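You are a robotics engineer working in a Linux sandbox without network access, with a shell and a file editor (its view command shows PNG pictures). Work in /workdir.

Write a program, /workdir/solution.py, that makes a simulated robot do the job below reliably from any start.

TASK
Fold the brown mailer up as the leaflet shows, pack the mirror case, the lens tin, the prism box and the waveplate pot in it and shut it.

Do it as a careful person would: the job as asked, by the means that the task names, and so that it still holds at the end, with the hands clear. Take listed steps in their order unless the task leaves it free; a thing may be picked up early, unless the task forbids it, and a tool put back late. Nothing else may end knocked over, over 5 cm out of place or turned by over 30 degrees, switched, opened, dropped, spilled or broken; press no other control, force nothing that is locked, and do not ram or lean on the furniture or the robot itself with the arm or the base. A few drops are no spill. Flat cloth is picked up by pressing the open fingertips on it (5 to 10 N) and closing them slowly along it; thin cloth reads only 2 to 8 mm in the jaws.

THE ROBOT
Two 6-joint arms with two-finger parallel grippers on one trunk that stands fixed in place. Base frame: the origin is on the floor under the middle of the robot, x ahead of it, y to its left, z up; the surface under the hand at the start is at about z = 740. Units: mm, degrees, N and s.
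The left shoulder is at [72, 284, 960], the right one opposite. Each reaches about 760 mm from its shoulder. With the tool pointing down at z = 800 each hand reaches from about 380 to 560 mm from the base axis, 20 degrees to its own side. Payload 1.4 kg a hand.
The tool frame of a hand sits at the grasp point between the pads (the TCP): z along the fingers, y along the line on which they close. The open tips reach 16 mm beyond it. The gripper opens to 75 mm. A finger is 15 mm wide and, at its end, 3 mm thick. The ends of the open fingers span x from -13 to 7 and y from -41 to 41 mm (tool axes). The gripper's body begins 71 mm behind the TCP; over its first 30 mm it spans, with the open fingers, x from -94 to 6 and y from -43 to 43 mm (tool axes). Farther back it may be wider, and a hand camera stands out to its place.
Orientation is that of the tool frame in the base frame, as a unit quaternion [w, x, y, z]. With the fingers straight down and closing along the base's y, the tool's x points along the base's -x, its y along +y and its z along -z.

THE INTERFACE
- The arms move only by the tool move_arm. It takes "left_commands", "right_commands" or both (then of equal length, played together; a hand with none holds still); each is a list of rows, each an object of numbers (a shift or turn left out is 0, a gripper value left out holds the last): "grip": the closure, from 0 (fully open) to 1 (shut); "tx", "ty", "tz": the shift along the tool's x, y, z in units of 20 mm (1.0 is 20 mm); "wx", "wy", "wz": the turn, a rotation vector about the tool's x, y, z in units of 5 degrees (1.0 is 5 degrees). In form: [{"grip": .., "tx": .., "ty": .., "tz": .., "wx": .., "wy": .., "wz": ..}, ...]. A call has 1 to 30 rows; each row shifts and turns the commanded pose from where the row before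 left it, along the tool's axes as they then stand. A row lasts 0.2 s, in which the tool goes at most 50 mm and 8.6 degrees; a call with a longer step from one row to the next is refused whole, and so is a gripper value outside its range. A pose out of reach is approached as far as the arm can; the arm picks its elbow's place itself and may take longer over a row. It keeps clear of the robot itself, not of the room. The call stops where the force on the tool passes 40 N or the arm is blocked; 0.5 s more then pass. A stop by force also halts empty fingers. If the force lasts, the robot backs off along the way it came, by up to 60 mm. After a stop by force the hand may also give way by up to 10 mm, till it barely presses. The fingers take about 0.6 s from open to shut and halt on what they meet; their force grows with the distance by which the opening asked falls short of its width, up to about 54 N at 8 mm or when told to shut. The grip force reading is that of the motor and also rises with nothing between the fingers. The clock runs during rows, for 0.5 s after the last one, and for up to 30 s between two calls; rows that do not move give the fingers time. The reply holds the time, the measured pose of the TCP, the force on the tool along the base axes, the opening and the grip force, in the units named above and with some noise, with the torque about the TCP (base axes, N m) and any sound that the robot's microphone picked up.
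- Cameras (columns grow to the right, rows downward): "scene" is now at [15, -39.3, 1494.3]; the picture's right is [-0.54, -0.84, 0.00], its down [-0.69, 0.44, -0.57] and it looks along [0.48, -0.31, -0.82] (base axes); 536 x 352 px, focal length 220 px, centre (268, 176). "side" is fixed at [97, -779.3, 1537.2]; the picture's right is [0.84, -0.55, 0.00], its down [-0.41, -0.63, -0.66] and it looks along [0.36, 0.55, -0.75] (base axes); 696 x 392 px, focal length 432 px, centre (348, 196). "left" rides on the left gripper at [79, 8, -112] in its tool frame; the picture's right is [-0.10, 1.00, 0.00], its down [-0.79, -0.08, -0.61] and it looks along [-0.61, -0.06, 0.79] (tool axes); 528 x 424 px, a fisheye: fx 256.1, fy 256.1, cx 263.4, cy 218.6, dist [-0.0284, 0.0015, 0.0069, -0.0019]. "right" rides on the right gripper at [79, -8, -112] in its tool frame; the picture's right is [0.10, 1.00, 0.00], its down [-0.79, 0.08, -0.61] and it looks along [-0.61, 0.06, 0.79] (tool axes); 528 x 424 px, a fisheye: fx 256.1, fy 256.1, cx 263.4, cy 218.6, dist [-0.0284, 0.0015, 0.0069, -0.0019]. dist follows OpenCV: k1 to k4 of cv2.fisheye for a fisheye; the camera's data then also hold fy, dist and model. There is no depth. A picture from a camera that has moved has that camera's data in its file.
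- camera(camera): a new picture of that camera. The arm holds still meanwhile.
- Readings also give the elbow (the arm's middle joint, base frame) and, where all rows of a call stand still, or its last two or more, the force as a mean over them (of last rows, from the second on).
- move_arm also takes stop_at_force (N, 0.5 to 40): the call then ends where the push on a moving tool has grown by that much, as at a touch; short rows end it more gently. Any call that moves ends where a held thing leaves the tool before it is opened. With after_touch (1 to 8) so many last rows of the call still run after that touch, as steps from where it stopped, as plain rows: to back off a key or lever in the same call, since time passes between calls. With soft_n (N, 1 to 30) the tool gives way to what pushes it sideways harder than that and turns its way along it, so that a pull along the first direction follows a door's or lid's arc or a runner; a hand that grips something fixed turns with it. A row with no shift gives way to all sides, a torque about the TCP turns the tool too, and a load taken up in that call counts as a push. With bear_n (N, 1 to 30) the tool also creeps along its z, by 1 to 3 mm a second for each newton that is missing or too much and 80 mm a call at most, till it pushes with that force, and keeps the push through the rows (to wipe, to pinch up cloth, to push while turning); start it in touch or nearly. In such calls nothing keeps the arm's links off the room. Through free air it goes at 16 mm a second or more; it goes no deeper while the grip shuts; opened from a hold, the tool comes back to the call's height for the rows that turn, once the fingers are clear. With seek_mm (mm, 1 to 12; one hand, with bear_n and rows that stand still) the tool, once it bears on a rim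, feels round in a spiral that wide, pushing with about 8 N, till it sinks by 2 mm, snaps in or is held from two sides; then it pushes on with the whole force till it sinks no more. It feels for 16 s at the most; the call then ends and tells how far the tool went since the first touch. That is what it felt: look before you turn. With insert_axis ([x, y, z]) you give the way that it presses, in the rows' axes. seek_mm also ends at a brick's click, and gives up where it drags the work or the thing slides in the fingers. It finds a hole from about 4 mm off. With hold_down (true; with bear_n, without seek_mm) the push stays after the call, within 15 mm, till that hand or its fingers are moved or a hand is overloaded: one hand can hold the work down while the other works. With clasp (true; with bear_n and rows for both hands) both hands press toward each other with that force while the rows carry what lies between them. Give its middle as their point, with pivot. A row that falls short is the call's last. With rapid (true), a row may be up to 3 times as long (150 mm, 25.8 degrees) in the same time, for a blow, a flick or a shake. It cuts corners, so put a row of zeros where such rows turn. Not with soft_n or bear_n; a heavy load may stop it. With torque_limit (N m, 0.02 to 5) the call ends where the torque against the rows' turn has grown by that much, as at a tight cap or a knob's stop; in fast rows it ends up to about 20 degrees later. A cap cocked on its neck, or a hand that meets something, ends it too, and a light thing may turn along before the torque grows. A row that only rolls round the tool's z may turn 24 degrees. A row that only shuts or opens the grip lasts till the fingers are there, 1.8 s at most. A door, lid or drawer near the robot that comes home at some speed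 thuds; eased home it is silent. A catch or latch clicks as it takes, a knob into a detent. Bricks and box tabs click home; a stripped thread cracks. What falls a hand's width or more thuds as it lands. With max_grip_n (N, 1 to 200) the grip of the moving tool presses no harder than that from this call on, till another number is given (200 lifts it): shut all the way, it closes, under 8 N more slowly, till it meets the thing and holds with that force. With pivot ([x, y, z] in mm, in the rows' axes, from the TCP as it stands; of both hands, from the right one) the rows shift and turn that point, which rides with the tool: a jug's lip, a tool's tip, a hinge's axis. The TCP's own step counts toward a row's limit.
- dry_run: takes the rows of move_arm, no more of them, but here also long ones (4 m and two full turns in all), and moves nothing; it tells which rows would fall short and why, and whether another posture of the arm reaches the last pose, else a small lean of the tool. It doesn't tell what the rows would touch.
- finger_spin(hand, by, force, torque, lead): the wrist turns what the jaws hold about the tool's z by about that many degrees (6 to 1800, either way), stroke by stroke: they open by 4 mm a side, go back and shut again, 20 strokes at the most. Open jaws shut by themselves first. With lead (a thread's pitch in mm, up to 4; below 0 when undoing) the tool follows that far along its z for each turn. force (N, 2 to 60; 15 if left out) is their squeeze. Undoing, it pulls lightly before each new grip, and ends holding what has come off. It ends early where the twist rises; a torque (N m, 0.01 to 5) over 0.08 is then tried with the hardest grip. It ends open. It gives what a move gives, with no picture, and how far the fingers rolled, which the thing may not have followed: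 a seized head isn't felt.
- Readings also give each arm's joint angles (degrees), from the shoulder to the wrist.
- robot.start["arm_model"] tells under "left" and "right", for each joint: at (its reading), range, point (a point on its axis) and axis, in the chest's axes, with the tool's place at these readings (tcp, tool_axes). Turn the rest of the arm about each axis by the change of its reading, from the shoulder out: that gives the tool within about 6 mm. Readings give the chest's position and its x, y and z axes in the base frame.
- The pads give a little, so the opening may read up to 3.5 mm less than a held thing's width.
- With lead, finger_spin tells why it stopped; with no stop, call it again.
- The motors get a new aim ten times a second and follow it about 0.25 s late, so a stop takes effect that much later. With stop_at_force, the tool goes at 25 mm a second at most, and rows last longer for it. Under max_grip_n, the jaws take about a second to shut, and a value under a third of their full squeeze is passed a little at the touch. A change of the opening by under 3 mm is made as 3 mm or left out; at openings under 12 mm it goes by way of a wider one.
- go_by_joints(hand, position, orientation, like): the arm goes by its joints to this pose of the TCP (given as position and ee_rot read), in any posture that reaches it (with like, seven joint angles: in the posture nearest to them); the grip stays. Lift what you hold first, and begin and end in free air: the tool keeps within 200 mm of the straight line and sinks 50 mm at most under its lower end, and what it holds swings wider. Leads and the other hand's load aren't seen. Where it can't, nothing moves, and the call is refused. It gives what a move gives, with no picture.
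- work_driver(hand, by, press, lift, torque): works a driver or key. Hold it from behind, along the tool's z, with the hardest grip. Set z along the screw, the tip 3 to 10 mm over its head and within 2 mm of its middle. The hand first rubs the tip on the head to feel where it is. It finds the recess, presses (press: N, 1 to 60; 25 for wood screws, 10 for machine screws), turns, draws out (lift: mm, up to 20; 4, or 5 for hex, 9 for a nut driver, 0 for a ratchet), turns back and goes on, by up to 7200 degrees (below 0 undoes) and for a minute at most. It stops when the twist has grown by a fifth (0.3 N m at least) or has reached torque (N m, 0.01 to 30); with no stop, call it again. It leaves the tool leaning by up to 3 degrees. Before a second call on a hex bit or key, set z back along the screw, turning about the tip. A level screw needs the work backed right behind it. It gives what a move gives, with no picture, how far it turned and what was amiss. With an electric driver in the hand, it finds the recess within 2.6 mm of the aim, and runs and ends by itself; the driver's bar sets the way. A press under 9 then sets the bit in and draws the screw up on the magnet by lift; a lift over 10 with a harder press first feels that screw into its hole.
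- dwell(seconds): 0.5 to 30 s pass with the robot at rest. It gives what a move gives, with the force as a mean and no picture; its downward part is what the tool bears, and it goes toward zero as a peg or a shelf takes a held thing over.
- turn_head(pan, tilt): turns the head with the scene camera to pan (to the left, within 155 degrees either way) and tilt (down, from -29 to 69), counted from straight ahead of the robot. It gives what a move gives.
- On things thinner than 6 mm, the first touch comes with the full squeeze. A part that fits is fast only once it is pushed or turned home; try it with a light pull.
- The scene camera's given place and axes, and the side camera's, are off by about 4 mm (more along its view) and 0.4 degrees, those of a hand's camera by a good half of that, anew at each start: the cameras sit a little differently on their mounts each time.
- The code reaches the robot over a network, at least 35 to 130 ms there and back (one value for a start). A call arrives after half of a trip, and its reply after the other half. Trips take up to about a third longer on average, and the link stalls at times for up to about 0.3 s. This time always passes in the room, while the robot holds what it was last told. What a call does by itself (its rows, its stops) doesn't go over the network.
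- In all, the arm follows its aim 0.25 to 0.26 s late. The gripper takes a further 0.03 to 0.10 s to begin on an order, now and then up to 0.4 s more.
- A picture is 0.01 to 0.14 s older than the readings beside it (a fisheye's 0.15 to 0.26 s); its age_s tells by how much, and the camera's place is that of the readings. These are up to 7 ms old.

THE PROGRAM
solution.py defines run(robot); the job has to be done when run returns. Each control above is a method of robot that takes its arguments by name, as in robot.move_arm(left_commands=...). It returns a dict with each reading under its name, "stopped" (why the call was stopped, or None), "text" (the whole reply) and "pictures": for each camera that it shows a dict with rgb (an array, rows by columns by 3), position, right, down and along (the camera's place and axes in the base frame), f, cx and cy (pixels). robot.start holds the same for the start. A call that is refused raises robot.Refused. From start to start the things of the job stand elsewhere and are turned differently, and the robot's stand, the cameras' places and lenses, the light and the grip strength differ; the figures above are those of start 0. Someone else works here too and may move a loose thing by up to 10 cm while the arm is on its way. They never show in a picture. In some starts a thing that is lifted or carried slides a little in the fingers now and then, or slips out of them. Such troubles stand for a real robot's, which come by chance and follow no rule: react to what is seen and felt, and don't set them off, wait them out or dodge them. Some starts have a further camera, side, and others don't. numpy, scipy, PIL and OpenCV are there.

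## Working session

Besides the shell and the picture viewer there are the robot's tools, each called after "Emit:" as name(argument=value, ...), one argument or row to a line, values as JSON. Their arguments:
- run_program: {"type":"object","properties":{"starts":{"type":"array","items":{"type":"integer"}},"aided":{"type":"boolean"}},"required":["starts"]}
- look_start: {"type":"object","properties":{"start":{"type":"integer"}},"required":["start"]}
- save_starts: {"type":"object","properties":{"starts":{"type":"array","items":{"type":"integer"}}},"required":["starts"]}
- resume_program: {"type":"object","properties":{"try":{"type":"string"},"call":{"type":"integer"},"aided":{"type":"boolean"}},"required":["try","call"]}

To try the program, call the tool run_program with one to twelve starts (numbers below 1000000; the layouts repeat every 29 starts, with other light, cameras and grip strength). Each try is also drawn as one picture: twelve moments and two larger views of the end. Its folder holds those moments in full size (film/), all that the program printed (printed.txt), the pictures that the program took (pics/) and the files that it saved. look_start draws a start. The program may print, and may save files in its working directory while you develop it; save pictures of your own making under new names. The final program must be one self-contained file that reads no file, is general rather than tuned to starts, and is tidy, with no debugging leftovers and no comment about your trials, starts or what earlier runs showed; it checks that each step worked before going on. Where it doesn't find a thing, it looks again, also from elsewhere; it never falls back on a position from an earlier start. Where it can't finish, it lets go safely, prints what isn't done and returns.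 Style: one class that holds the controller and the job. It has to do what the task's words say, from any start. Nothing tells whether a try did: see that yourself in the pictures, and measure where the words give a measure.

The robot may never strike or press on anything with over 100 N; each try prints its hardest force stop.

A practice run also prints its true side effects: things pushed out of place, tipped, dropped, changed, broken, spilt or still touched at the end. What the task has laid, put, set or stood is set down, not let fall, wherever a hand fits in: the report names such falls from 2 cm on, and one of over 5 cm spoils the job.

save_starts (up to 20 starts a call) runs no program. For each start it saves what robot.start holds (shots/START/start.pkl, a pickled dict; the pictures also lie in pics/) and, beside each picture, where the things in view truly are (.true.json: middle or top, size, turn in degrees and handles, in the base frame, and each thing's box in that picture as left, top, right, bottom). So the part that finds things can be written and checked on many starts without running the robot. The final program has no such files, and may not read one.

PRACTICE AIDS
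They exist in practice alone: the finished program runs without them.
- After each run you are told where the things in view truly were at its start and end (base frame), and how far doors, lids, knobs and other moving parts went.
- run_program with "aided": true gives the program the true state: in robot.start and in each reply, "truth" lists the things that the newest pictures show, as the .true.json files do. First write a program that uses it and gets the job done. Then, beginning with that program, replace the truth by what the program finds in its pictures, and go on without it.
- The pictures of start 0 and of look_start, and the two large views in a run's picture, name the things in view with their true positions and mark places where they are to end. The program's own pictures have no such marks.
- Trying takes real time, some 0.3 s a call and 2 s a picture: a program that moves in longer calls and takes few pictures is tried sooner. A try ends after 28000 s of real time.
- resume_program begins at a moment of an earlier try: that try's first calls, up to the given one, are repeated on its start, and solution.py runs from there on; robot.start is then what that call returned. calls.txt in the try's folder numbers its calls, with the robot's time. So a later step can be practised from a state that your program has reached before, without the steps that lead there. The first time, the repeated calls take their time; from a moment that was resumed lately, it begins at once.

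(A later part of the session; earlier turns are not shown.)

```bash
cd /workdir; ls; wc -l dev/*.py; cat mk.sh
```

```text
__pycache__
dev
mk.sh
pics
runs
shots
solution.py
start0
state
tmp
   59 dev/base.py
   24 dev/box.py
   84 dev/ctl.py
   25 dev/e1.py
   18 dev/e2.py
   20 dev/e3.py
   20 dev/e4.py
   26 dev/e5.py
   51 dev/fit0.py
   64 dev/kin.py
  391 total
#!/bin/bash
cd /workdir; cat dev/base.py dev/kin.py dev/fit0.py dev/ctl.py dev/box.py "$@" > solution.py; python3 -m py_compile solution.py; date
```

```bash
cd /workdir; cat dev/base.py dev/kin.py dev/fit0.py dev/ctl.py dev/box.py
```

```text
import numpy as np, cv2, pickle, time
from scipy.spatial.transform import Rotation as Rot, Slerp
np.set_printoptions(precision=1, suppress=True, linewidth=200)

def pose(p, R):
    T = np.eye(4); T[:3, :3] = R; T[:3, 3] = p
    return T
def rot(v, deg=None):
    v = np.asarray(v, float)
    if deg is not None: v = v / np.linalg.norm(v) * deg
    return Rot.from_rotvec(np.radians(v)).as_matrix()
DOWN = np.diag([-1., 1., -1.])
def tool(yaw=0, pitch=0, roll=0):
    # pitch>0: fingers point forward (away from the camera side)
    return rot([0, 0, yaw]) @ rot([0, -pitch, 0]) @ rot([roll, 0, 0]) @ DOWN
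def read_pose(r, h):
    w, x, y, z = r[h + '_ee_rot']
    return pose(r[h + '_position'], Rot.from_quat([x, y, z, w]).as_matrix())
def between(A, B, t):
    rv = Rot.from_matrix(A[:3, :3].T @ B[:3, :3]).as_rotvec()
    return pose(A[:3, 3] + t * (B[:3, 3] - A[:3, 3]), A[:3, :3] @ Rot.from_rotvec(rv * t).as_matrix())
def gap(A, B):
    return np.linalg.norm(A[:3, 3] - B[:3, 3]), np.degrees(Rot.from_matrix(A[:3, :3].T @ B[:3, :3]).magnitude())
def row(A, B, g=None):
    D = np.linalg.inv(A) @ B
    w = np.degrees(Rot.from_matrix(D[:3, :3]).as_rotvec()) / 5
    t = D[:3, 3] / 20
    r = dict(tx=t[0], ty=t[1], tz=t[2], wx=w[0], wy=w[1], wz=w[2])
    if g is not None: r['grip'] = g
    return {k: float(v) for k, v in r.items()}

class Dev:
    def __init__(s, robot):
        s.robot = robot; s.r = robot.start; s.log = []; s.n = 0
        s.cmd = {h: read_pose(s.r, h) for h in ('left', 'right')}
    def note(s, r, tag=''):
        s.r = r
        s.log.append((tag, {k: v for k, v in r.items()}))
        return r
    def save(s):
        pickle.dump(s.log, open('log.pkl', 'wb'))
    def pic(s, c, tag=''):
        return s.note(s.robot.camera(camera=c), 'pic ' + c + ' ' + tag)
    def show(s, h, tag=''):
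        T = read_pose(s.r, h); C = s.cmd[h]
        print(tag, h, 't=%.1f' % s.r['clock'], 'p', T[:3, 3], 'err', T[:3, 3] - C[:3, 3], np.degrees(Rot.from_matrix(T[:3, :3] @ C[:3, :3].T).as_rotvec()), 'F', s.r[h + '_contact_force'], 'w', s.r[h + '_width'], 'q', s.r[h + '_joint angles'], s.r['stopped'] or '')
    def go(s, left=None, right=None, gl=None, gr=None, mm=35, deg=7, **kw):
        tg = {h: T for h, T in (('left', left), ('right', right)) if T is not None}
        g = dict(left=gl, right=gr)
        n = max(1, *[int(np.ceil(max(gap(s.cmd[h], T)[0] / mm, gap(s.cmd[h], T)[1] / deg))) for h, T in tg.items()])
        rows = {h: [row(between(s.cmd[h], T, i / n), between(s.cmd[h], T, (i + 1) / n), g[h]) for i in range(n)] for h, T in tg.items()}
        for i in range(0, n, 30):
            s.note(s.robot.move_arm(**{h + '_commands': v[i:i + 30] for h, v in rows.items()}, **kw), 'go')
            if s.r['stopped']: break
        for h, T in tg.items(): s.cmd[h] = T
        for h in tg: s.show(h)
        if s.r['stopped']:
            for h in tg: s.cmd[h] = read_pose(s.r, h)
        return s.r
JI = [0, 1, 3, 4, 5, 6]
class Arm:
    def __init__(s, start, h):
        m = start['arm_model'][h]
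        s.h = h
        c = np.array(start['chest position']); A = np.array(start['chest axes']).T
        s.at = np.array(m['at'])[JI]; s.lim = np.array(m['range'])[JI]
        s.pt = np.array(m['point'])[JI] @ A.T + c
        ax = np.array(m['axis'])[JI] @ A.T; s.ax = ax / np.linalg.norm(ax, axis=1)[:, None]
        s.T0 = pose(A @ m['tcp'] + c, A @ Rot.from_matrix(np.array(m['tool_axes']).T).as_matrix())
        s.K = np.array([[[0, -a[2], a[1]], [a[2], 0, -a[0]], [-a[1], a[0], 0]] for a in s.ax]); s.K2 = s.K @ s.K
    def chain(s, q):
        a = np.radians(q - s.at)
        Rs = np.eye(3) + np.sin(a)[:, None, None] * s.K + (1 - np.cos(a))[:, None, None] * s.K2
        R = np.eye(3); t = np.zeros(3); P = []; A = []
        for i in range(6):
            P.append(R @ s.pt[i] + t); A.append(R @ s.ax[i])
            R = R @ Rs[i]; t = P[-1] - R @ s.pt[i]
        return pose(t, R) @ s.T0, np.array(P), np.array(A)
    def fk(s, q): return s.chain(q)[0]
    def ik(s, T, q, it=30):
        q = np.array(q, float)
        for _ in range(it):
            F, P, A = s.chain(q)
            e = np.r_[T[:3, 3] - F[:3, 3], 200 * Rot.from_matrix(T[:3, :3] @ F[:3, :3].T).as_rotvec()]
            if np.linalg.norm(e) < 0.02: break
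            J = np.r_[np.cross(A, F[:3, 3] - P).T, 200 * A.T]
            d = np.degrees(np.linalg.solve(J.T @ J + 25 * np.eye(6), J.T @ e))
            q = np.clip(q + d * min(1, 20 / np.abs(d).max()), s.lim[:, 0], s.lim[:, 1])
        return q, np.linalg.norm(e)
def joints(r, h): return np.array(r[h + '_joint angles'])[JI]
def cam_pose(p):
    return pose(p['position'], Rot.from_matrix(np.array([p['right'], p['down'], p['along']]).T).as_matrix())
def project(p, C, X):
    Y = (X - C[:3, 3]) @ C[:3, :3]
    if p.get('model') == 'fisheye':
        r = np.hypot(Y[..., 0], Y[..., 1]) + 1e-9; t = np.arctan2(r, Y[..., 2]); k = p['dist']; t2 = t * t
        m = t * (1 + t2 * (k[0] + t2 * (k[1] + t2 * (k[2] + t2 * k[3])))) / r
        m = np.where(t < 1.4, m, 1e3)
    else:
        m = 1 / np.maximum(Y[..., 2], 1e-3)
    return np.stack([p['cx'] + p['f'] * m * Y[..., 0], p['cy'] + p.get('fy', p['f']) * m * Y[..., 1]], -1)
class Dev2(Dev):
    def __init__(s, robot, start=None):
        super().__init__(robot)
        s.arm = {h: Arm(start or robot.start, h) for h in s.cmd}
        s.state = s.r
    def note(s, r, tag=''):
        if 'clock' in r: s.r = r
        s.log.append((tag, {**{k: v for k, v in s.r.items() if k != 'pictures'}, **r}))
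        for l in r['text'].split('\n'):
            if not l.startswith(('left_', 'right_', 'chest', 'head', 'clock', 'taken')) and 'allow a turn' not in l: print('   >>', l)
        return r
    def ok(s, h, T):
        q = joints(s.r, h)
        for t in np.linspace(0, 1, 8)[1:]:
            q, e = s.arm[h].ik(between(s.cmd[h], T, t), q)
            if e > 0.5 or q[2] < 25: return False
        return True
    def go(s, left=None, right=None, **kw):
        for h, T in (('left', left), ('right', right)):
            if T is not None and not s.ok(h, T):
                print('UNREACHABLE', h, T[:3, 3]); return None
        return super().go(left, right, **kw)
from scipy.ndimage import map_coordinates, gaussian_filter, gaussian_filter1d
OUTLINE=[[(11,-129.0),(104,-129.0)],[(106,-127.2),(142,-124.8),(167,-111.3),(167,-73)],[(180,-63.4),(238.8,-60.7),(238.8,-48)],[(238.8,-22),(238.8,22)],[(238.8,48),(238.8,60.7),(180,63.4)],[(167,73),(167,111.3),(142,124.8),(115,126.7)],
  [(117,139.3),(134.8,158.5),(150.7,186.7),(150.7,233.5),(98,252)],[(92.3,262),(91.8,300)],[(77,315.6),(0,315.6)]]
def outline_samples(polys, step=4, margin=3):
    P=[];N=[];I=[];k=0
    for poly in polys:
        poly=np.array(poly,float)
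        for a,b in zip(poly[:-1],poly[1:]):
            l=np.linalg.norm(b-a)
            t=(b-a)/l
            for s in np.linspace(margin,l-margin,max(1,int((l-2*margin)/step)+1)):
                P.append(a+s*t);N.append([t[1],-t[0]]);I.append((k,s/l))
            k+=1
    P=np.array(P);N=np.array(N)
    P=np.r_[P,P*[-1,1]];N=np.r_[N,N*[-1,1]]
    return np.c_[P,np.zeros(len(P))],np.c_[N,np.zeros(len(N))],np.array(I+I)
def delta(x): return pose(x[:3],Rot.from_rotvec(x[3:]).as_matrix())
def find_edges(p,C,P,N,rg):
    f=cv2.GaussianBlur(p['rgb'].astype(np.float32),(0,0),0.6)
    uv=project(p,C,P); n=project(p,C,P+N*0.5)-uv
    t=project(p,C,P+np.cross([0,0,1],N)*0.5)-uv; t/=np.linalg.norm(t,axis=1)[:,None]+1e-9
    m=np.c_[t[:,1],-t[:,0]]; m*=np.sign((m*n).sum(1))[:,None]
    s=np.arange(-rg-6,rg+6.01,0.5)
    Q=(uv[:,None]+m[:,None]*s[None,:,None])
    prof=0
    for o in (-1,0,1):
        q=(Q+o*t[:,None]).astype(np.float32)
        prof=prof+cv2.remap(f,q[...,0],q[...,1],cv2.INTER_LINEAR)/3
    sm=gaussian_filter1d(prof,1.5,axis=1)+5
    inn=sm[:,4:-20]; out=sm[:,20:-4]
    step=np.log(inn[...,0]/inn[...,2])-np.log(out[...,0]/out[...,2])
    good=(step>0.2)&(out.mean(-1)>0.55*inn.mean(-1))&(inn[...,0]>45)
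    g=-gaussian_filter1d(prof,1.5,axis=1,order=1)[:,12:-12]
    k=out[...,0]/out[...,2]
    kk=np.median(k[good]) if good.any() else 1
    g=(g[...,0]-0.7*kk*g[...,2])/inn[...,0]
    k=np.where(good,g,0).argmax(1); i=np.arange(len(k)); ok=good[i,k]&(g[i,k]>0.02)&(k>0)&(k<g.shape[1]-1)
    k=np.clip(k,1,g.shape[1]-2); a,b,c=g[i,k-1],g[i,k],g[i,k+1]
    ok&=(b>=a)&(b>=c)
    d=s[12:-12][k]+0.25*(a-c)/(a-2*b+c-1e-9)
    return ok,(uv+m*d[:,None])[ok],m[ok]
def fit_cam(p,C,P,N,ranges=(25,18,10,6,4,3,3)):
    for rg in ranges:
        ok,E,mm=find_edges(p,C,P,N,rg); PP=P[ok]
        for it in range(5):
            f=lambda x:((project(p,C@delta(x),PP)-E)*mm).sum(1)
            r=f(np.zeros(6)); J=np.stack([(f(e*h)-r)/h for e,h in zip(np.eye(6),[.1]*3+[1e-4]*3)],1)
            w=1/(1+(r/max(0.5,rg/6))**2)
            H=J.T@(J*w[:,None])+np.diag([1e-2]*3+[300]*3)
            C=C@delta(-np.linalg.solve(H,J.T@(w*r)))
    return C,r,ok,E,mm
from scipy.optimize import least_squares
SHORT={'front wall':'FW','back wall':'BW','lid':'LID','tuck flap':'TK','left front ear':'LFE','right front ear':'RFE','left back ear':'LBE','right back ear':'RBE','left outer wall':'LO','left wall top':'LT','left inner wall':'LI','right outer wall':'RO','right wall top':'RT','right inner wall':'RI','left lid wing':'LW','right lid wing':'RW'}
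class Ctl(Dev2):
    def __init__(s, robot, state=None):
        s.robot=robot; s.r=robot.start; s.log=[]
        if state:
            st=pickle.load(open(state,'rb')); s.__dict__.update(st); s.fr={h:np.array([.18,.6,.35,.38,.3,.33]) for h in s.cmd}
            s.arm={h:Arm(s.start0,h) for h in s.cmd}
        else:
            s.start0={k:v for k,v in robot.start.items() if k!='pictures'}
            s.cmd={h:read_pose(s.r,h) for h in ('left','right')}
            s.arm={h:Arm(s.start0,h) for h in s.cmd}
            s.dq={h:np.zeros(6) for h in s.cmd}; s.goal={h:s.cmd[h].copy() for h in s.cmd}; s.M=None; s.calls=0
            s.fr={h:np.array([.18,.6,.35,.38,.3,.33]) for h in s.cmd}; s.sg={h:np.zeros(6) for h in s.cmd}
    def note(s,r,tag=''):
        s.calls+=1
        return super().note(r,tag)
    def keep(s,name):
        print('== state',name,'call',s.calls)
        pickle.dump({k:getattr(s,k) for k in ('start0','cmd','dq','goal','M','calls','fr','sg')},open(f'/workdir/state/{name}.pkl','wb'))
    def truth(s,tag=''):
        T={t['name']:t for t in s.log[-1][1].get('truth',[])}
        m=T.get('brown mailer',{})
        print('  T',tag,m.get('centre'),m.get('yaw'),m.get('tilt'),' '.join('%s=%.0f'%(v,T['brown mailer '+k]['now']) for k,v in SHORT.items() if 'brown mailer '+k in T and abs(T['brown mailer '+k]['now'])>0.5))
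        return T
    def true_M(s):
        T={t['name']:t for t in s.log[-1][1].get('truth',[])}; m=T['brown mailer']
        return pose([m['centre'][0],m['centre'][1],740],rot([0,0,m['yaw']]))
    def q(s,h): return s.arm[h].ik(read_pose(s.r,h),joints(s.r,h))[0]
    def where(s,h): return s.arm[h].fk(s.q(h)+s.dq[h])
    def local(s,h): return np.linalg.inv(s.M)@s.where(h)
    def tip(s,h): return (s.local(h)@[0,0,16,1])[:3]
    def calibrate(s,h,poses):
        A=s.arm[h]; P,N,I=outline_samples(OUTLINE); obs=[]; M=s.M@pose([0,0,3],np.eye(3))
        for T in poses:
            s.mv(**{h:[T]},frame=np.eye(4),quiet=True); s.note(s.robot.dwell(seconds=0.5)); p=s.pic(h)['pictures'][h]
            mount=np.linalg.inv(read_pose(s.r,h))@cam_pose(p); q=s.q(h)
            C,res,ok,E,mm=fit_cam(p,np.linalg.inv(M)@s.where(h)@mount,P,N)
            obs.append(A.ik(M@C@np.linalg.inv(mount),q)[0]-q); s.dq[h]=np.median(obs,0); s.goal[h]=s.where(h)
            print('cal',h,ok.sum(),round(np.median(abs(res)),2),obs[-1])
    def mv(s,left=None,right=None,gl=None,gr=None,mm=35,deg=6,frame=None,still=0,quiet=False,tag='',**kw):
        F=s.M if frame is None else frame
        W={h:[s.goal[h]]+[F@T for T in v] for h,v in (('left',left),('right',right)) if v is not None}
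        K=max(len(v) for v in W.values()); g=dict(left=gl,right=gr)
        for v in W.values(): v+= [v[-1]]*(K-len(v))
        path={h:[] for h in W}
        for k in range(K-1):
            n=max(1,*[int(np.ceil(max(gap(v[k],v[k+1])[0]/mm,gap(v[k],v[k+1])[1]/deg)-1e-6)) for v in W.values()])
            for h,v in W.items(): path[h]+=[between(v[k],v[k+1],(i+1)/n) for i in range(n)]
        rows={}; cmds={}
        for h in W:
            A=s.arm[h]; q=A.ik(s.goal[h],s.q(h)+s.dq[h])[0]; cs=[s.cmd[h]]; sg=s.sg[h]
            for T in path[h]+[path[h][-1]]*still:
                q1,e=A.ik(T,q)
                if e>0.5: raise RuntimeError(f'unreachable {h} {T[:3,3]} {q1} {e}')
                sg=np.clip(sg+(q1-q)/0.05,-1,1); q=q1
                cs.append(A.fk(q-s.dq[h]+sg*s.fr[h]))
            s.sg[h]=sg; cmds[h]=cs
            rows[h]=[row(a,b,g[h]) for a,b in zip(cs[:-1],cs[1:])]
        n=len(cs)-1; bad=False
        for i in range(0,n,30):
            r=s.note(s.robot.move_arm(**{h+'_commands':v[i:i+30] for h,v in rows.items()},**kw),'mv')
            bad=r['stopped'] or any('out of reach' in k for k in r)
            if bad: break
        for h in W:
            s.cmd[h]=cmds[h][-1]; s.goal[h]=path[h][-1]
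            if not quiet: print(tag,h[0],'#%d'%s.calls,'tip',s.tip(h),'err',F[:3,:3].T@(s.where(h)[:3,3]-s.goal[h][:3,3]),'F',np.array(s.r[h+'_contact_force'])@F[:3,:3],'w',s.r[h+'_width'],s.r['stopped'] or '')
            if bad or 'bear_n' in kw: s.sync(h)
        return not bad
    def sync(s,h):
        s.cmd[h]=read_pose(s.r,h); s.goal[h]=s.where(h); s.sg[h]=np.zeros(6)
def at(p,R,off=(0,0,16)):
    return pose(np.array(p,float)-R@np.array(off,float),R)
def mt(yaw=0,pitch=0,roll=0):
    # tool in the mailer frame; yaw 0: body toward +Y, camera toward -Y
    return tool(90+yaw,pitch,roll)
HOME=dict(left=pose([280,450,980],tool(20)),right=pose([280,-450,980],tool(-20)))
def prepare(robot):
    d=Ctl(robot); I=np.eye(4)
    d.mv(left=[HOME['left']],right=[HOME['right']],frame=I,quiet=True); d.pic('scene'); d.M=d.true_M(); y0=d.M[1,3]*0.7
    for h,sg in (('right',-1),('left',1)):
        d.calibrate(h,[pose([x,sg*y+y0,z],tool(sg*yaw,pit)) for x,y,z,yaw,pit in [(310,150,900,0,-10),(330,80,850,-30,0),(310,120,820,-20,15)]])
        d.mv(**{h:[HOME[h]]},frame=I,quiet=True)
    return d
# name: parent, point on hinge (flat), axis, polygon (flat)
def _mirror(poly): return [(-x,y) for x,y in poly][::-1]
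PAN={'B':(None,None,None,[(-108.2,-66.4),(108.2,-66.4),(108.2,66.4),(-108.2,66.4)]),
 'FW':('B',(0,-66.4),(-1,0),[(-104.8,-129),(104.8,-129),(104.8,-66.4),(-104.8,-66.4)]),
 'BW':('B',(0,66.4),(1,0),[(-104.8,66.4),(104.8,66.4),(104.8,129),(-104.8,129)]),
 'LID':('BW',(0,129),(1,0),[(-96.6,129),(96.6,129),(96.6,258.6),(-96.6,258.6)]),
 'TK':('LID',(0,258.6),(1,0),[(-92.3,258.6),(92.3,258.6),(91.8,302),(87,311),(77,315.6),(-77,315.6),(-87,311),(-91.8,302)])}
for n,par,x,poly in (('FE','FW',104.8,[(104.8,-127.2),(142,-124.8),(167,-111.3),(167,-73),(163,-69.5),(104.8,-69.5)]),
   ('BE','BW',104.8,[(104.8,69.5),(163,69.5),(167,73),(167,111.3),(142,124.8),(104.8,127.2)]),
   ('O','B',108.2,[(108.2,-68),(171.2,-68),(171.2,68),(108.2,68)]),('T','O',171.2,[(171.2,-63.6),(178,-63.6),(178,63.6),(171.2,63.6)]),
   ('I','T',178,[(178,-63.4),(238.8,-60.7),(238.8,60.7),(178,63.4)]),
   ('W','LID',96.6,[(96.6,131),(117,139.3),(134.8,158.5),(150.7,186.7),(150.7,233.5),(96.6,252.5)])):
    for sd,sg in (('R',1),('L',-1)):
        PAN[sd+n]=(par if par in ('B','FW','BW','LID') else sd+par,(sg*x,0),(0,-sg),poly if sg>0 else _mirror(poly))
def panel_poses(ang):
    T={'B':np.eye(4)}
    for n,(par,p,a,poly) in PAN.items():
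        if par:
            R=rot([a[0],a[1],0],ang.get(n,0)+1e-12); p=np.array([p[0],p[1],1.5]); T[n]=T[par]@pose(p-R@p,R)
    return T
def on(ang,n,x,y,z=1.5): return (panel_poses(ang)[n]@[x,y,z,1])[:3]
def angles(d):
    T={t['name']:t for t in d.log[-1][1].get('truth',[])}
    return {v:T['brown mailer '+k]['now'] for k,v in SHORT.items() if 'brown mailer '+k in T}
```

View /workdir/start0/pics/000_scene.png

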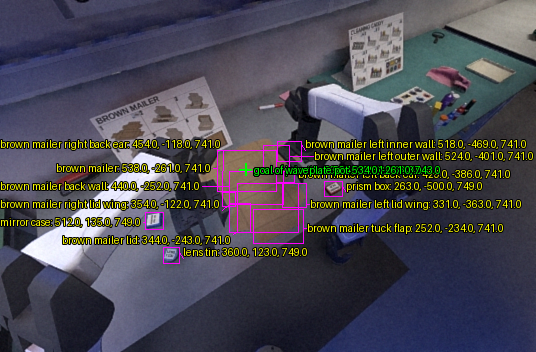

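View /workdir/start0/pics/000_side.png

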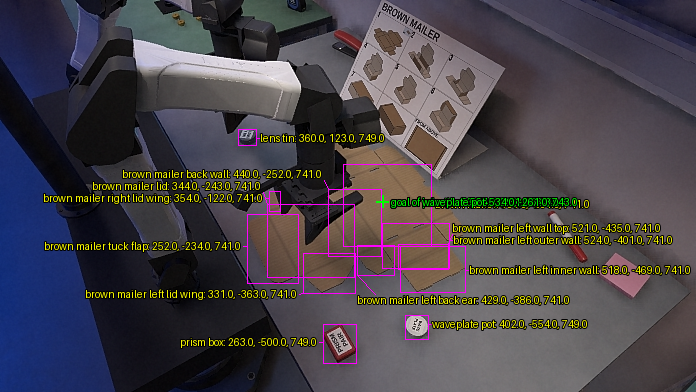

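```bash
cd /workdir; cat dev/e2.py dev/e3.py dev/e4.py dev/e5.py; ls runs state tmp; cat shots/0/pics/000_scene.true.json 2>/dev/null | head -c 2500; ls shots/0 shots/0/pics
```

```text
def run(robot):
    d = Dev2(robot)
    home = dict(left=pose([280, 450, 980], tool(20)), right=pose([280, -450, 980], tool(-20)))
    d.go(**home)
    d.pic('scene'); d.pic('side')
    for h, sg in (('right', -1), ('left', 1)):
        for (x, y, z, yaw, pit, ro) in [(330, 150, 900, 0, -10, 0), (330, 30, 900, -30, -10, 0), (400, 100, 900, -30, -15, 0), (330, 0, 850, -60, -20, 0), (300, 180, 850, -80, -10, 0),
                                  (400, 200, 850, -80, 0, 0), (420, 50, 820, -20, 0, 0), (300, 50, 820, 20, -10, 0), (350, 150, 820, -45, 20, 0), (350, 100, 830, -20, 0, 25), (350, 100, 830, -20, 0, -25), (330, 150, 900, 0, -10, 0)]:
            if d.go(**{h: pose([x, sg * y - 30, z], tool(sg * yaw, pit, sg * ro))}):
                d.note(robot.dwell(seconds=0.5)); d.pic(h)
        d.go(**{h: home[h]})
    # one hand looks at the other
    d.go(left=pose([340, 110, 880], tool(-90, 0)), right=pose([330, -40, 830], tool(0, 0)))
    d.pic('left')
    d.go(right=d.cmd['right'], gr=1); d.note(robot.dwell(seconds=1)); d.pic('left'); d.pic('right')
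    d.go(right=pose([330, -40, 830], tool(90, 0))); d.pic('left'); d.pic('side')
    d.go(right=d.cmd['right'], gr=0); d.note(robot.dwell(seconds=1)); d.pic('left')
    d.save()
def run(robot):
    d = prepare(robot); d.keep('s7cal')
    h='right'; A=d.arm[h]
    d.mv(right=[pose([380,-200,870],tool(10,10))],frame=np.eye(4))
    q=A.ik(d.cmd[h],joints(d.r,h))[0]
    rng=np.random.default_rng(0); out=[]
    def mv(q1,n,still=0):
        nonlocal q
        Ts=[d.cmd[h]]+[A.fk(q+(q1-q)*(i+1)/n) for i in range(n)]
        d.note(robot.move_arm(right_commands=[row(a,b) for a,b in zip(Ts[:-1],Ts[1:])]+[{'tx':0.}]*still))
        d.cmd[h]=Ts[-1]; dq=q1-q; q=q1
        qr=d.q(h)
        out.append((q.copy(),qr,d.r['right_contact_force'],n,still))
        print(np.round(dq,2),'err',np.array2string(qr-q,precision=2),d.r['right_contact_force'])
    q0=q.copy()
    for i in range(8): mv(q0+(-1)**i*np.ones(6)*2,3 if i<4 else 10, 0 if i%4<2 else 5)
    for sg in (1,-1):
        for i in range(8): mv(q+sg*np.ones(6)*0.2,1)
    for i in range(12): mv(q0+rng.uniform(-1,1,6)*[10,5,5,10,15,15],9)
    pickle.dump(out,open('fr.pkl','wb'))
def run(robot):
    d = Ctl(robot,'/workdir/state/s7b.pkl')
    M0=d.M
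    d.pic('scene'); d.M=d.true_M()
    def P(x,z,roll=10): return at([x,0,z],mt(0,0,roll))
    def rep(t):
        a=angles(d); print(t,'tip',d.tip('right')[[0,2]],'edge',on(a,'RI',238.8,0)[[0,2]],a['RO'],a['RT'],a['RI'],'F',(np.array(d.r['right_contact_force'])@d.M[:3,:3])[[0,2]],(np.linalg.inv(d.M)@d.true_M())[:2,3])
    def go(*w,mm=8): d.mv(right=[P(*v) for v in w],mm=mm,quiet=True); rep('go')
    def arc(a,r,roll,c=176): return (c+r*np.cos(np.radians(a))+3*np.sin(np.radians(a)),1.5+r*np.sin(np.radians(a))-3*np.cos(np.radians(a)),roll)
    go((255,6,45),(238,6,45))
    go(arc(20,58,45),arc(35,56,45)); go(arc(50,54,45)); go(arc(70,52,40)); go(arc(90,50,30))
    go(arc(70,50,40),arc(50,52,45),arc(30,54,45),(238,6,45))
    go(arc(30,54,45),arc(50,52,45),arc(70,50,40),arc(90,50,30)); go(arc(110,50,15)); go(arc(135,50,0))
    go(arc(110,50,15),arc(90,50,30),arc(70,50,40),arc(50,52,45),arc(30,54,45))
    go(arc(50,52,45),arc(70,50,40),arc(90,50,30),arc(110,50,15),arc(135,50,0)); go(arc(160,50,-10)); go(arc(175,50,-10))
    d.pic('side')
    go(arc(160,50,-10),arc(135,50,0),arc(110,50,15),arc(90,50,30),arc(70,50,40),arc(50,52,45))
    d.note(robot.dwell(seconds=20)); rep('rest')
    d.pic('side'); d.keep('s7c')
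    d.save()
def run(robot):
    d=prepare(robot); I=np.eye(4); d.keep('cal_%d'%round(d.M[0,3]))
    rng=np.random.default_rng(1)
    for h,sg in (('right',-1),('left',1)):
        n=0
        while n<14:
            T=pose([rng.uniform(260,460),sg*rng.uniform(-30,230)+d.M[1,3]*0.5,rng.uniform(810,900)],tool(sg*rng.uniform(-100,20),rng.uniform(-20,20),sg*rng.uniform(-40,20)))
            cam=T@[79,0,-112,1]
            if cam[0]<220 and cam[2]<960: continue
            try: d.mv(**{h:[T]},frame=I,quiet=True,still=2)
            except RuntimeError: continue
            d.pic(h,'cal'); n+=1
        # loaded
        R=mt(-sg*50,10,0)
        d.mv(**{h:[at([-sg*40,0,100],R),at([-sg*40,0,25],R)]},quiet=True,**{'g'+h[0]:1})
        for z in (15,0,-15,-30):
            d.mv(**{h:[at([-sg*40,0,z],R)]},still=3,mm=8); d.pic(h,'load')
        d.mv(**{h:[at([-sg*40,0,100],R)]},quiet=True,**{'g'+h[0]:0})
        d.mv(**{h:[HOME[h]]},frame=I,quiet=True)
    d.pic('scene','end')
    if abs(d.M[0,3]-378)<3:
        d.mv(left=[pose([440,70,1060],tool(-30,0))],frame=I)
        for g in (1,0):
          for sp in (0,-90):
            d.mv(right=[pose([440,20,870],tool(40,70)@rot([0,0,sp]))] if sp else [pose([400,-300,950],tool(20,40)),pose([440,20,900],tool(40,60))],gr=g,frame=I,still=3); d.pic('left','grip'); d.pic('side','grip')
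    d.save()
runs:
003_start4
004_start4
005_start4
005_start7
006_start7
007_start7
008_start7
009_start7
010_start7
011_start7
012_start14
012_start24
012_start7

state:
cal_325.pkl
cal_361.pkl
cal_378.pkl
s7a.pkl
s7b.pkl
s7c.pkl
s7cal.pkl

tmp:
a.png
b.png
t.py
{"time_s": 0.0, "things": [{"name": "brown mailer", "centre": [538.0, -261.0, 741.0], "size": [216.0, 133.0, 3.0], "yaw": 85.0, "tilt": 0, "foot_top_z": [740.0, 743.0], "box": [217, 150, 276, 191]}, {"name": "mirror case", "centre": [512.0, 135.0, 749.0], "size": [52.0, 52.0, 18.0], "yaw": -21.0, "tilt": 0, "foot_top_z": [740.0, 758.0], "box": [145, 212, 163, 229]}, {"name": "brown mailer inside", "top": [534.0, -261.0, 743.0], "size": [172.0, 106.0], "yaw": 85.0}, {"name": "lens tin", "centre": [360.0, 123.0, 749.0], "size": [48.0, 48.0, 18.0], "yaw": -129.0, "tilt": 0, "foot_top_z": [740.0, 758.0], "box": [163, 247, 179, 263]}, {"name": "prism box", "centre": [263.0, -500.0, 749.0], "size": [58.0, 40.0, 18.0], "yaw": 87.0, "tilt": 0, "foot_top_z": [740.0, 758.0], "box": [324, 181, 342, 196]}, {"name": "waveplate pot", "centre": [402.0, -554.0, 749.0], "size": [42.0, 42.0, 18.0], "yaw": -146.0, "tilt": 0, "foot_top_z": [740.0, 758.0]}, {"name": "brown mailer left lid wing", "centre": [331.0, -363.0, 741.0], "handles": [[315.0, -383.0, 741.0]], "moves": "turns", "axis": [-1.0, 0.1, 0.0], "pivot": [337.0, -339.0, 741.0], "now": 0.0, "shut_open": [90.0, 0.0], "box": [282, 183, 306, 207]}, {"name": "brown mailer tuck flap", "centre": [252.0, -234.0, 741.0], "handles": [[232.0, -232.0, 741.0]], "moves": "turns", "axis": [0.1, 1.0, 0.0], "pivot": [280.0, -236.0, 741.0], "now": -0.0, "shut_open": [90.0, 0.0], "box": [253, 209, 303, 243]}, {"name": "brown mailer right lid wing", "centre": [354.0, -122.0, 741.0], "handles":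 [[342.0, -99.0, 741.0]], "moves": "turns", "axis": [1.0, -0.1, 0.0], "pivot": [355.0, -146.0, 741.0], "now": 0.0, "shut_open": [90.0, 0.0], "box": [229, 203, 250, 232]}, {"name": "brown mailer lid", "centre": [344.0, -243.0, 741.0], "moves": "turns", "axis": [0.1, 1.0, 0.0], "pivot": [409.0, -249.0, 741.0], "now": 0.0, "shut_open": [90.0, 0.0], "box": [237, 183, 298, 232]}, {"name": "brown mailer left back ear", "centre": [429.0, -386.0, 741.0], "handles": [[430.0, -411.0, 741.0]], "moves": "turns", "axis": [-1.0, 0.1, 0.0], "pivot": [429.0, -356.0, 741.0], "now": 0.0, "shut_open": [90.0, 0.0], "box": [276, 167, 294, 182]}, {"name": "brown mailer back wall", "centre": [440.0, -252.0, 741.0], "moves": "turns", "axis": [0.1, 1.0, 0.0], "pivot": [472.0, -255.0, 741.0], "now": -0.0, "shut_open": [90.0, 0.0], "box": [229, 171, 283, 204]}, {"name": "brown mailer right back ear", "centre": [454.0, -118.0, 741.0], "handles": [[461.0, -94.0, 741.0]], "mshots/0:
pics
start.pkl

shots/0/pics:
000_left.json
000_left.png
000_left.true.json
000_right.json
000_right.png
000_right.true.json
000_scene.json
000_scene.png
000_scene.true.json
000_side.json
000_side.png
000_side.true.json
```

```bash
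cd /workdir; ls runs/011_start7 runs/011_start7/pics runs/012_start24 runs/012_start24/pics | head -100; cat runs/011_start7/printed.txt | head -60; cat runs/012_start7/printed.txt | head -50; ls -la pics | head
```

```text
runs/011_start7:
calls.txt
film
film.png
log.pkl
pics
printed.txt
solution.py

runs/011_start7/pics:
063_side.json
063_side.png
064_scene.json
064_scene.png
082_side.json
082_side.png
086_side.json
086_side.png

runs/012_start24:
calls.txt
film
film.png
pics
printed.txt
solution.py

runs/012_start24/pics:
000_left.json
000_left.png
000_right.json
000_right.png
000_scene.json
000_scene.png
000_side.json
000_side.png
002_scene.json
002_scene.png
005_right.json
005_right.png
009_right.json
009_right.png
012_right.json
012_right.png
017_left.json
017_left.png
021_left.json
021_left.png
024_left.json
024_left.png
028_right.json
028_right.png
031_right.json
031_right.png
033_right.json
033_right.png
036_right.json
036_right.png
038_right.json
038_right.png
041_right.json
041_right.png
043_right.json
043_right.png
046_right.json
046_right.png
048_right.json
048_right.png
050_right.json
050_right.png
053_right.json
053_right.png
055_right.json
055_right.png
058_right.json
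058_right.png
060_right.json
060_right.png
064_right.json
064_right.png
066_right.json
066_right.png
068_right.json
068_right.png
071_right.json
071_right.png
076_left.json
076_left.png
079_left.json
079_left.png
081_left.json
081_left.png
084_left.json
084_left.png
086_left.json
086_left.png
089_left.json
089_left.png
091_left.json
091_left.png
go tip [237.3   4.4] edge [236.6  17.9] -0.0 1.5 14.0 F [ 0.1 -1.7] [0. 0.]
go tip [227.6  29. ] edge [227.5  41.8] 3.7 7.6 23.7 F [ 2.7 -1.6] [0. 0.]
go tip [220.1  38.6] edge [220.3  51.4] 4.4 11.1 29.8 F [ 4.  -0.3] [0. 0.]
go tip [201.8  46.9] edge [206.2  68.5] 10.3 13.8 36.5 F [ 2.6 -0.4] [0. 0.]
go tip [189.7  47.8] edge [191.8  76.8] 12.3 16.7 45.6 F [ 3.7 -0.3] [0. 0.]
go tip [237.3   5.6] edge [233.3  28. ] 0.8 3.8 19.8 F [-0.7  0.6] [0. 0.]
go tip [189.3  47.7] edge [191.   76.8] 12.1 16.5 46.9 F [ 3.6 -0.1] [0. 0.]
go tip [173.1  47.5] edge [162.8  76.8] 11.6 17.4 73.4 F [ 3.2 -1.1] [0. 0.]
go tip [152.7  39.2] edge [136.6  54. ] 4.6 15.4 112.1 F [2.2 1.9] [0. 0.]
go tip [224.3  25.2] edge [206.5  56.9] 0.9 5.4 55.7 F [-1.9  1.7] [0. 0.]
go tip [148.7  39.1] edge [135.2  49.4] 2.4 12.8 119.1 F [1.1 2.2] [0. 0.]
go tip [137.2  22.3] edge [121.9  26.9] -0.0 12.8 144.1 F [2.8 2.7] [0. 0.]
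go tip [132.8  11.8] edge [117.7  13.1] -0.0 16.3 154.5 F [1.6 3. ] [0. 0.]
go tip [212.1  38.5] edge [181.4  63.4] 0.4 5.6 80.8 F [-1.1  0.2] [0. 0.]
rest tip [212.1  38.5] edge [181.5  63.3] 0.4 5.5 80.8 F [-0.2  0.6] [1.  0.1]
== state s7c call 66
cal right 249 0.11 [-0.1  0.8 -1.4  1.4  0.9  4.2]
cal right 205 0.09 [-0.6  0.4 -0.7  1.4  1.1  3.9]
cal right 210 0.1 [-0.4  0.4 -0.6  1.4  0.9  3.6]
cal left 283 0.13 [ 1.4 -4.2  6.  -8.  -0.6  0.9]
cal left 185 0.12 [ 1.4 -3.7  6.4 -8.3 -0.8  1. ]
cal left 279 0.09 [ 2.1 -3.1  4.5 -6.7 -0.1  1.2]
== state cal_325 call 22
 r #52 tip [40.3 -0.6 15.1] err [ 0.3 -0.6  0.1] F [0.8 0.5 0.8] w 0.0 
 r #54 tip [40.7 -1.4  4.2] err [ 0.7 -1.4  4.2] F [ 0.8 -0.5  5.2] w 0.0 
 r #56 tip [40.5 -1.6  3. ] err [ 0.5 -1.5 18. ] F [ 2.3 -2.3 17.9] w 0.0 
 r #58 tip [40.5 -1.8  1.5] err [ 0.4 -1.6 31.5] F [ 3.  -5.1 31.8] w 0.0 
   >> left hand out of reach, approached as far as the arm can: row 6 (row 6: joint 4 at its end (1 is at the shoulder); short by 6.0 mm and 1.0 degrees)
 l #91 tip [-37.6  -2.3  11.7] err [ 2.3 -2.1 -3.3] F [0.5 0.5 0.5] w 0.0 
 l #93 tip [-37.8  -2.6   7.9] err [ 2.1 -2.5  7.9] F [-0.2 -0.8  6.7] w 0.0 
 l #95 tip [-37.8  -2.6   7.5] err [ 2.1 -2.5 22.5] F [-3.  -2.7 12.4] w 0.0 
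 l #97 tip [-37.6  -2.9   7.1] err [ 2.3 -2.8 37.1] F [-3.6 -3.9 20.6] w 0.0 
total 8
drwxr-xr-x  2 agent agent 4096 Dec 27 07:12 .
drwxr-xr-x 10 agent agent 4096 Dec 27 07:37 ..
```

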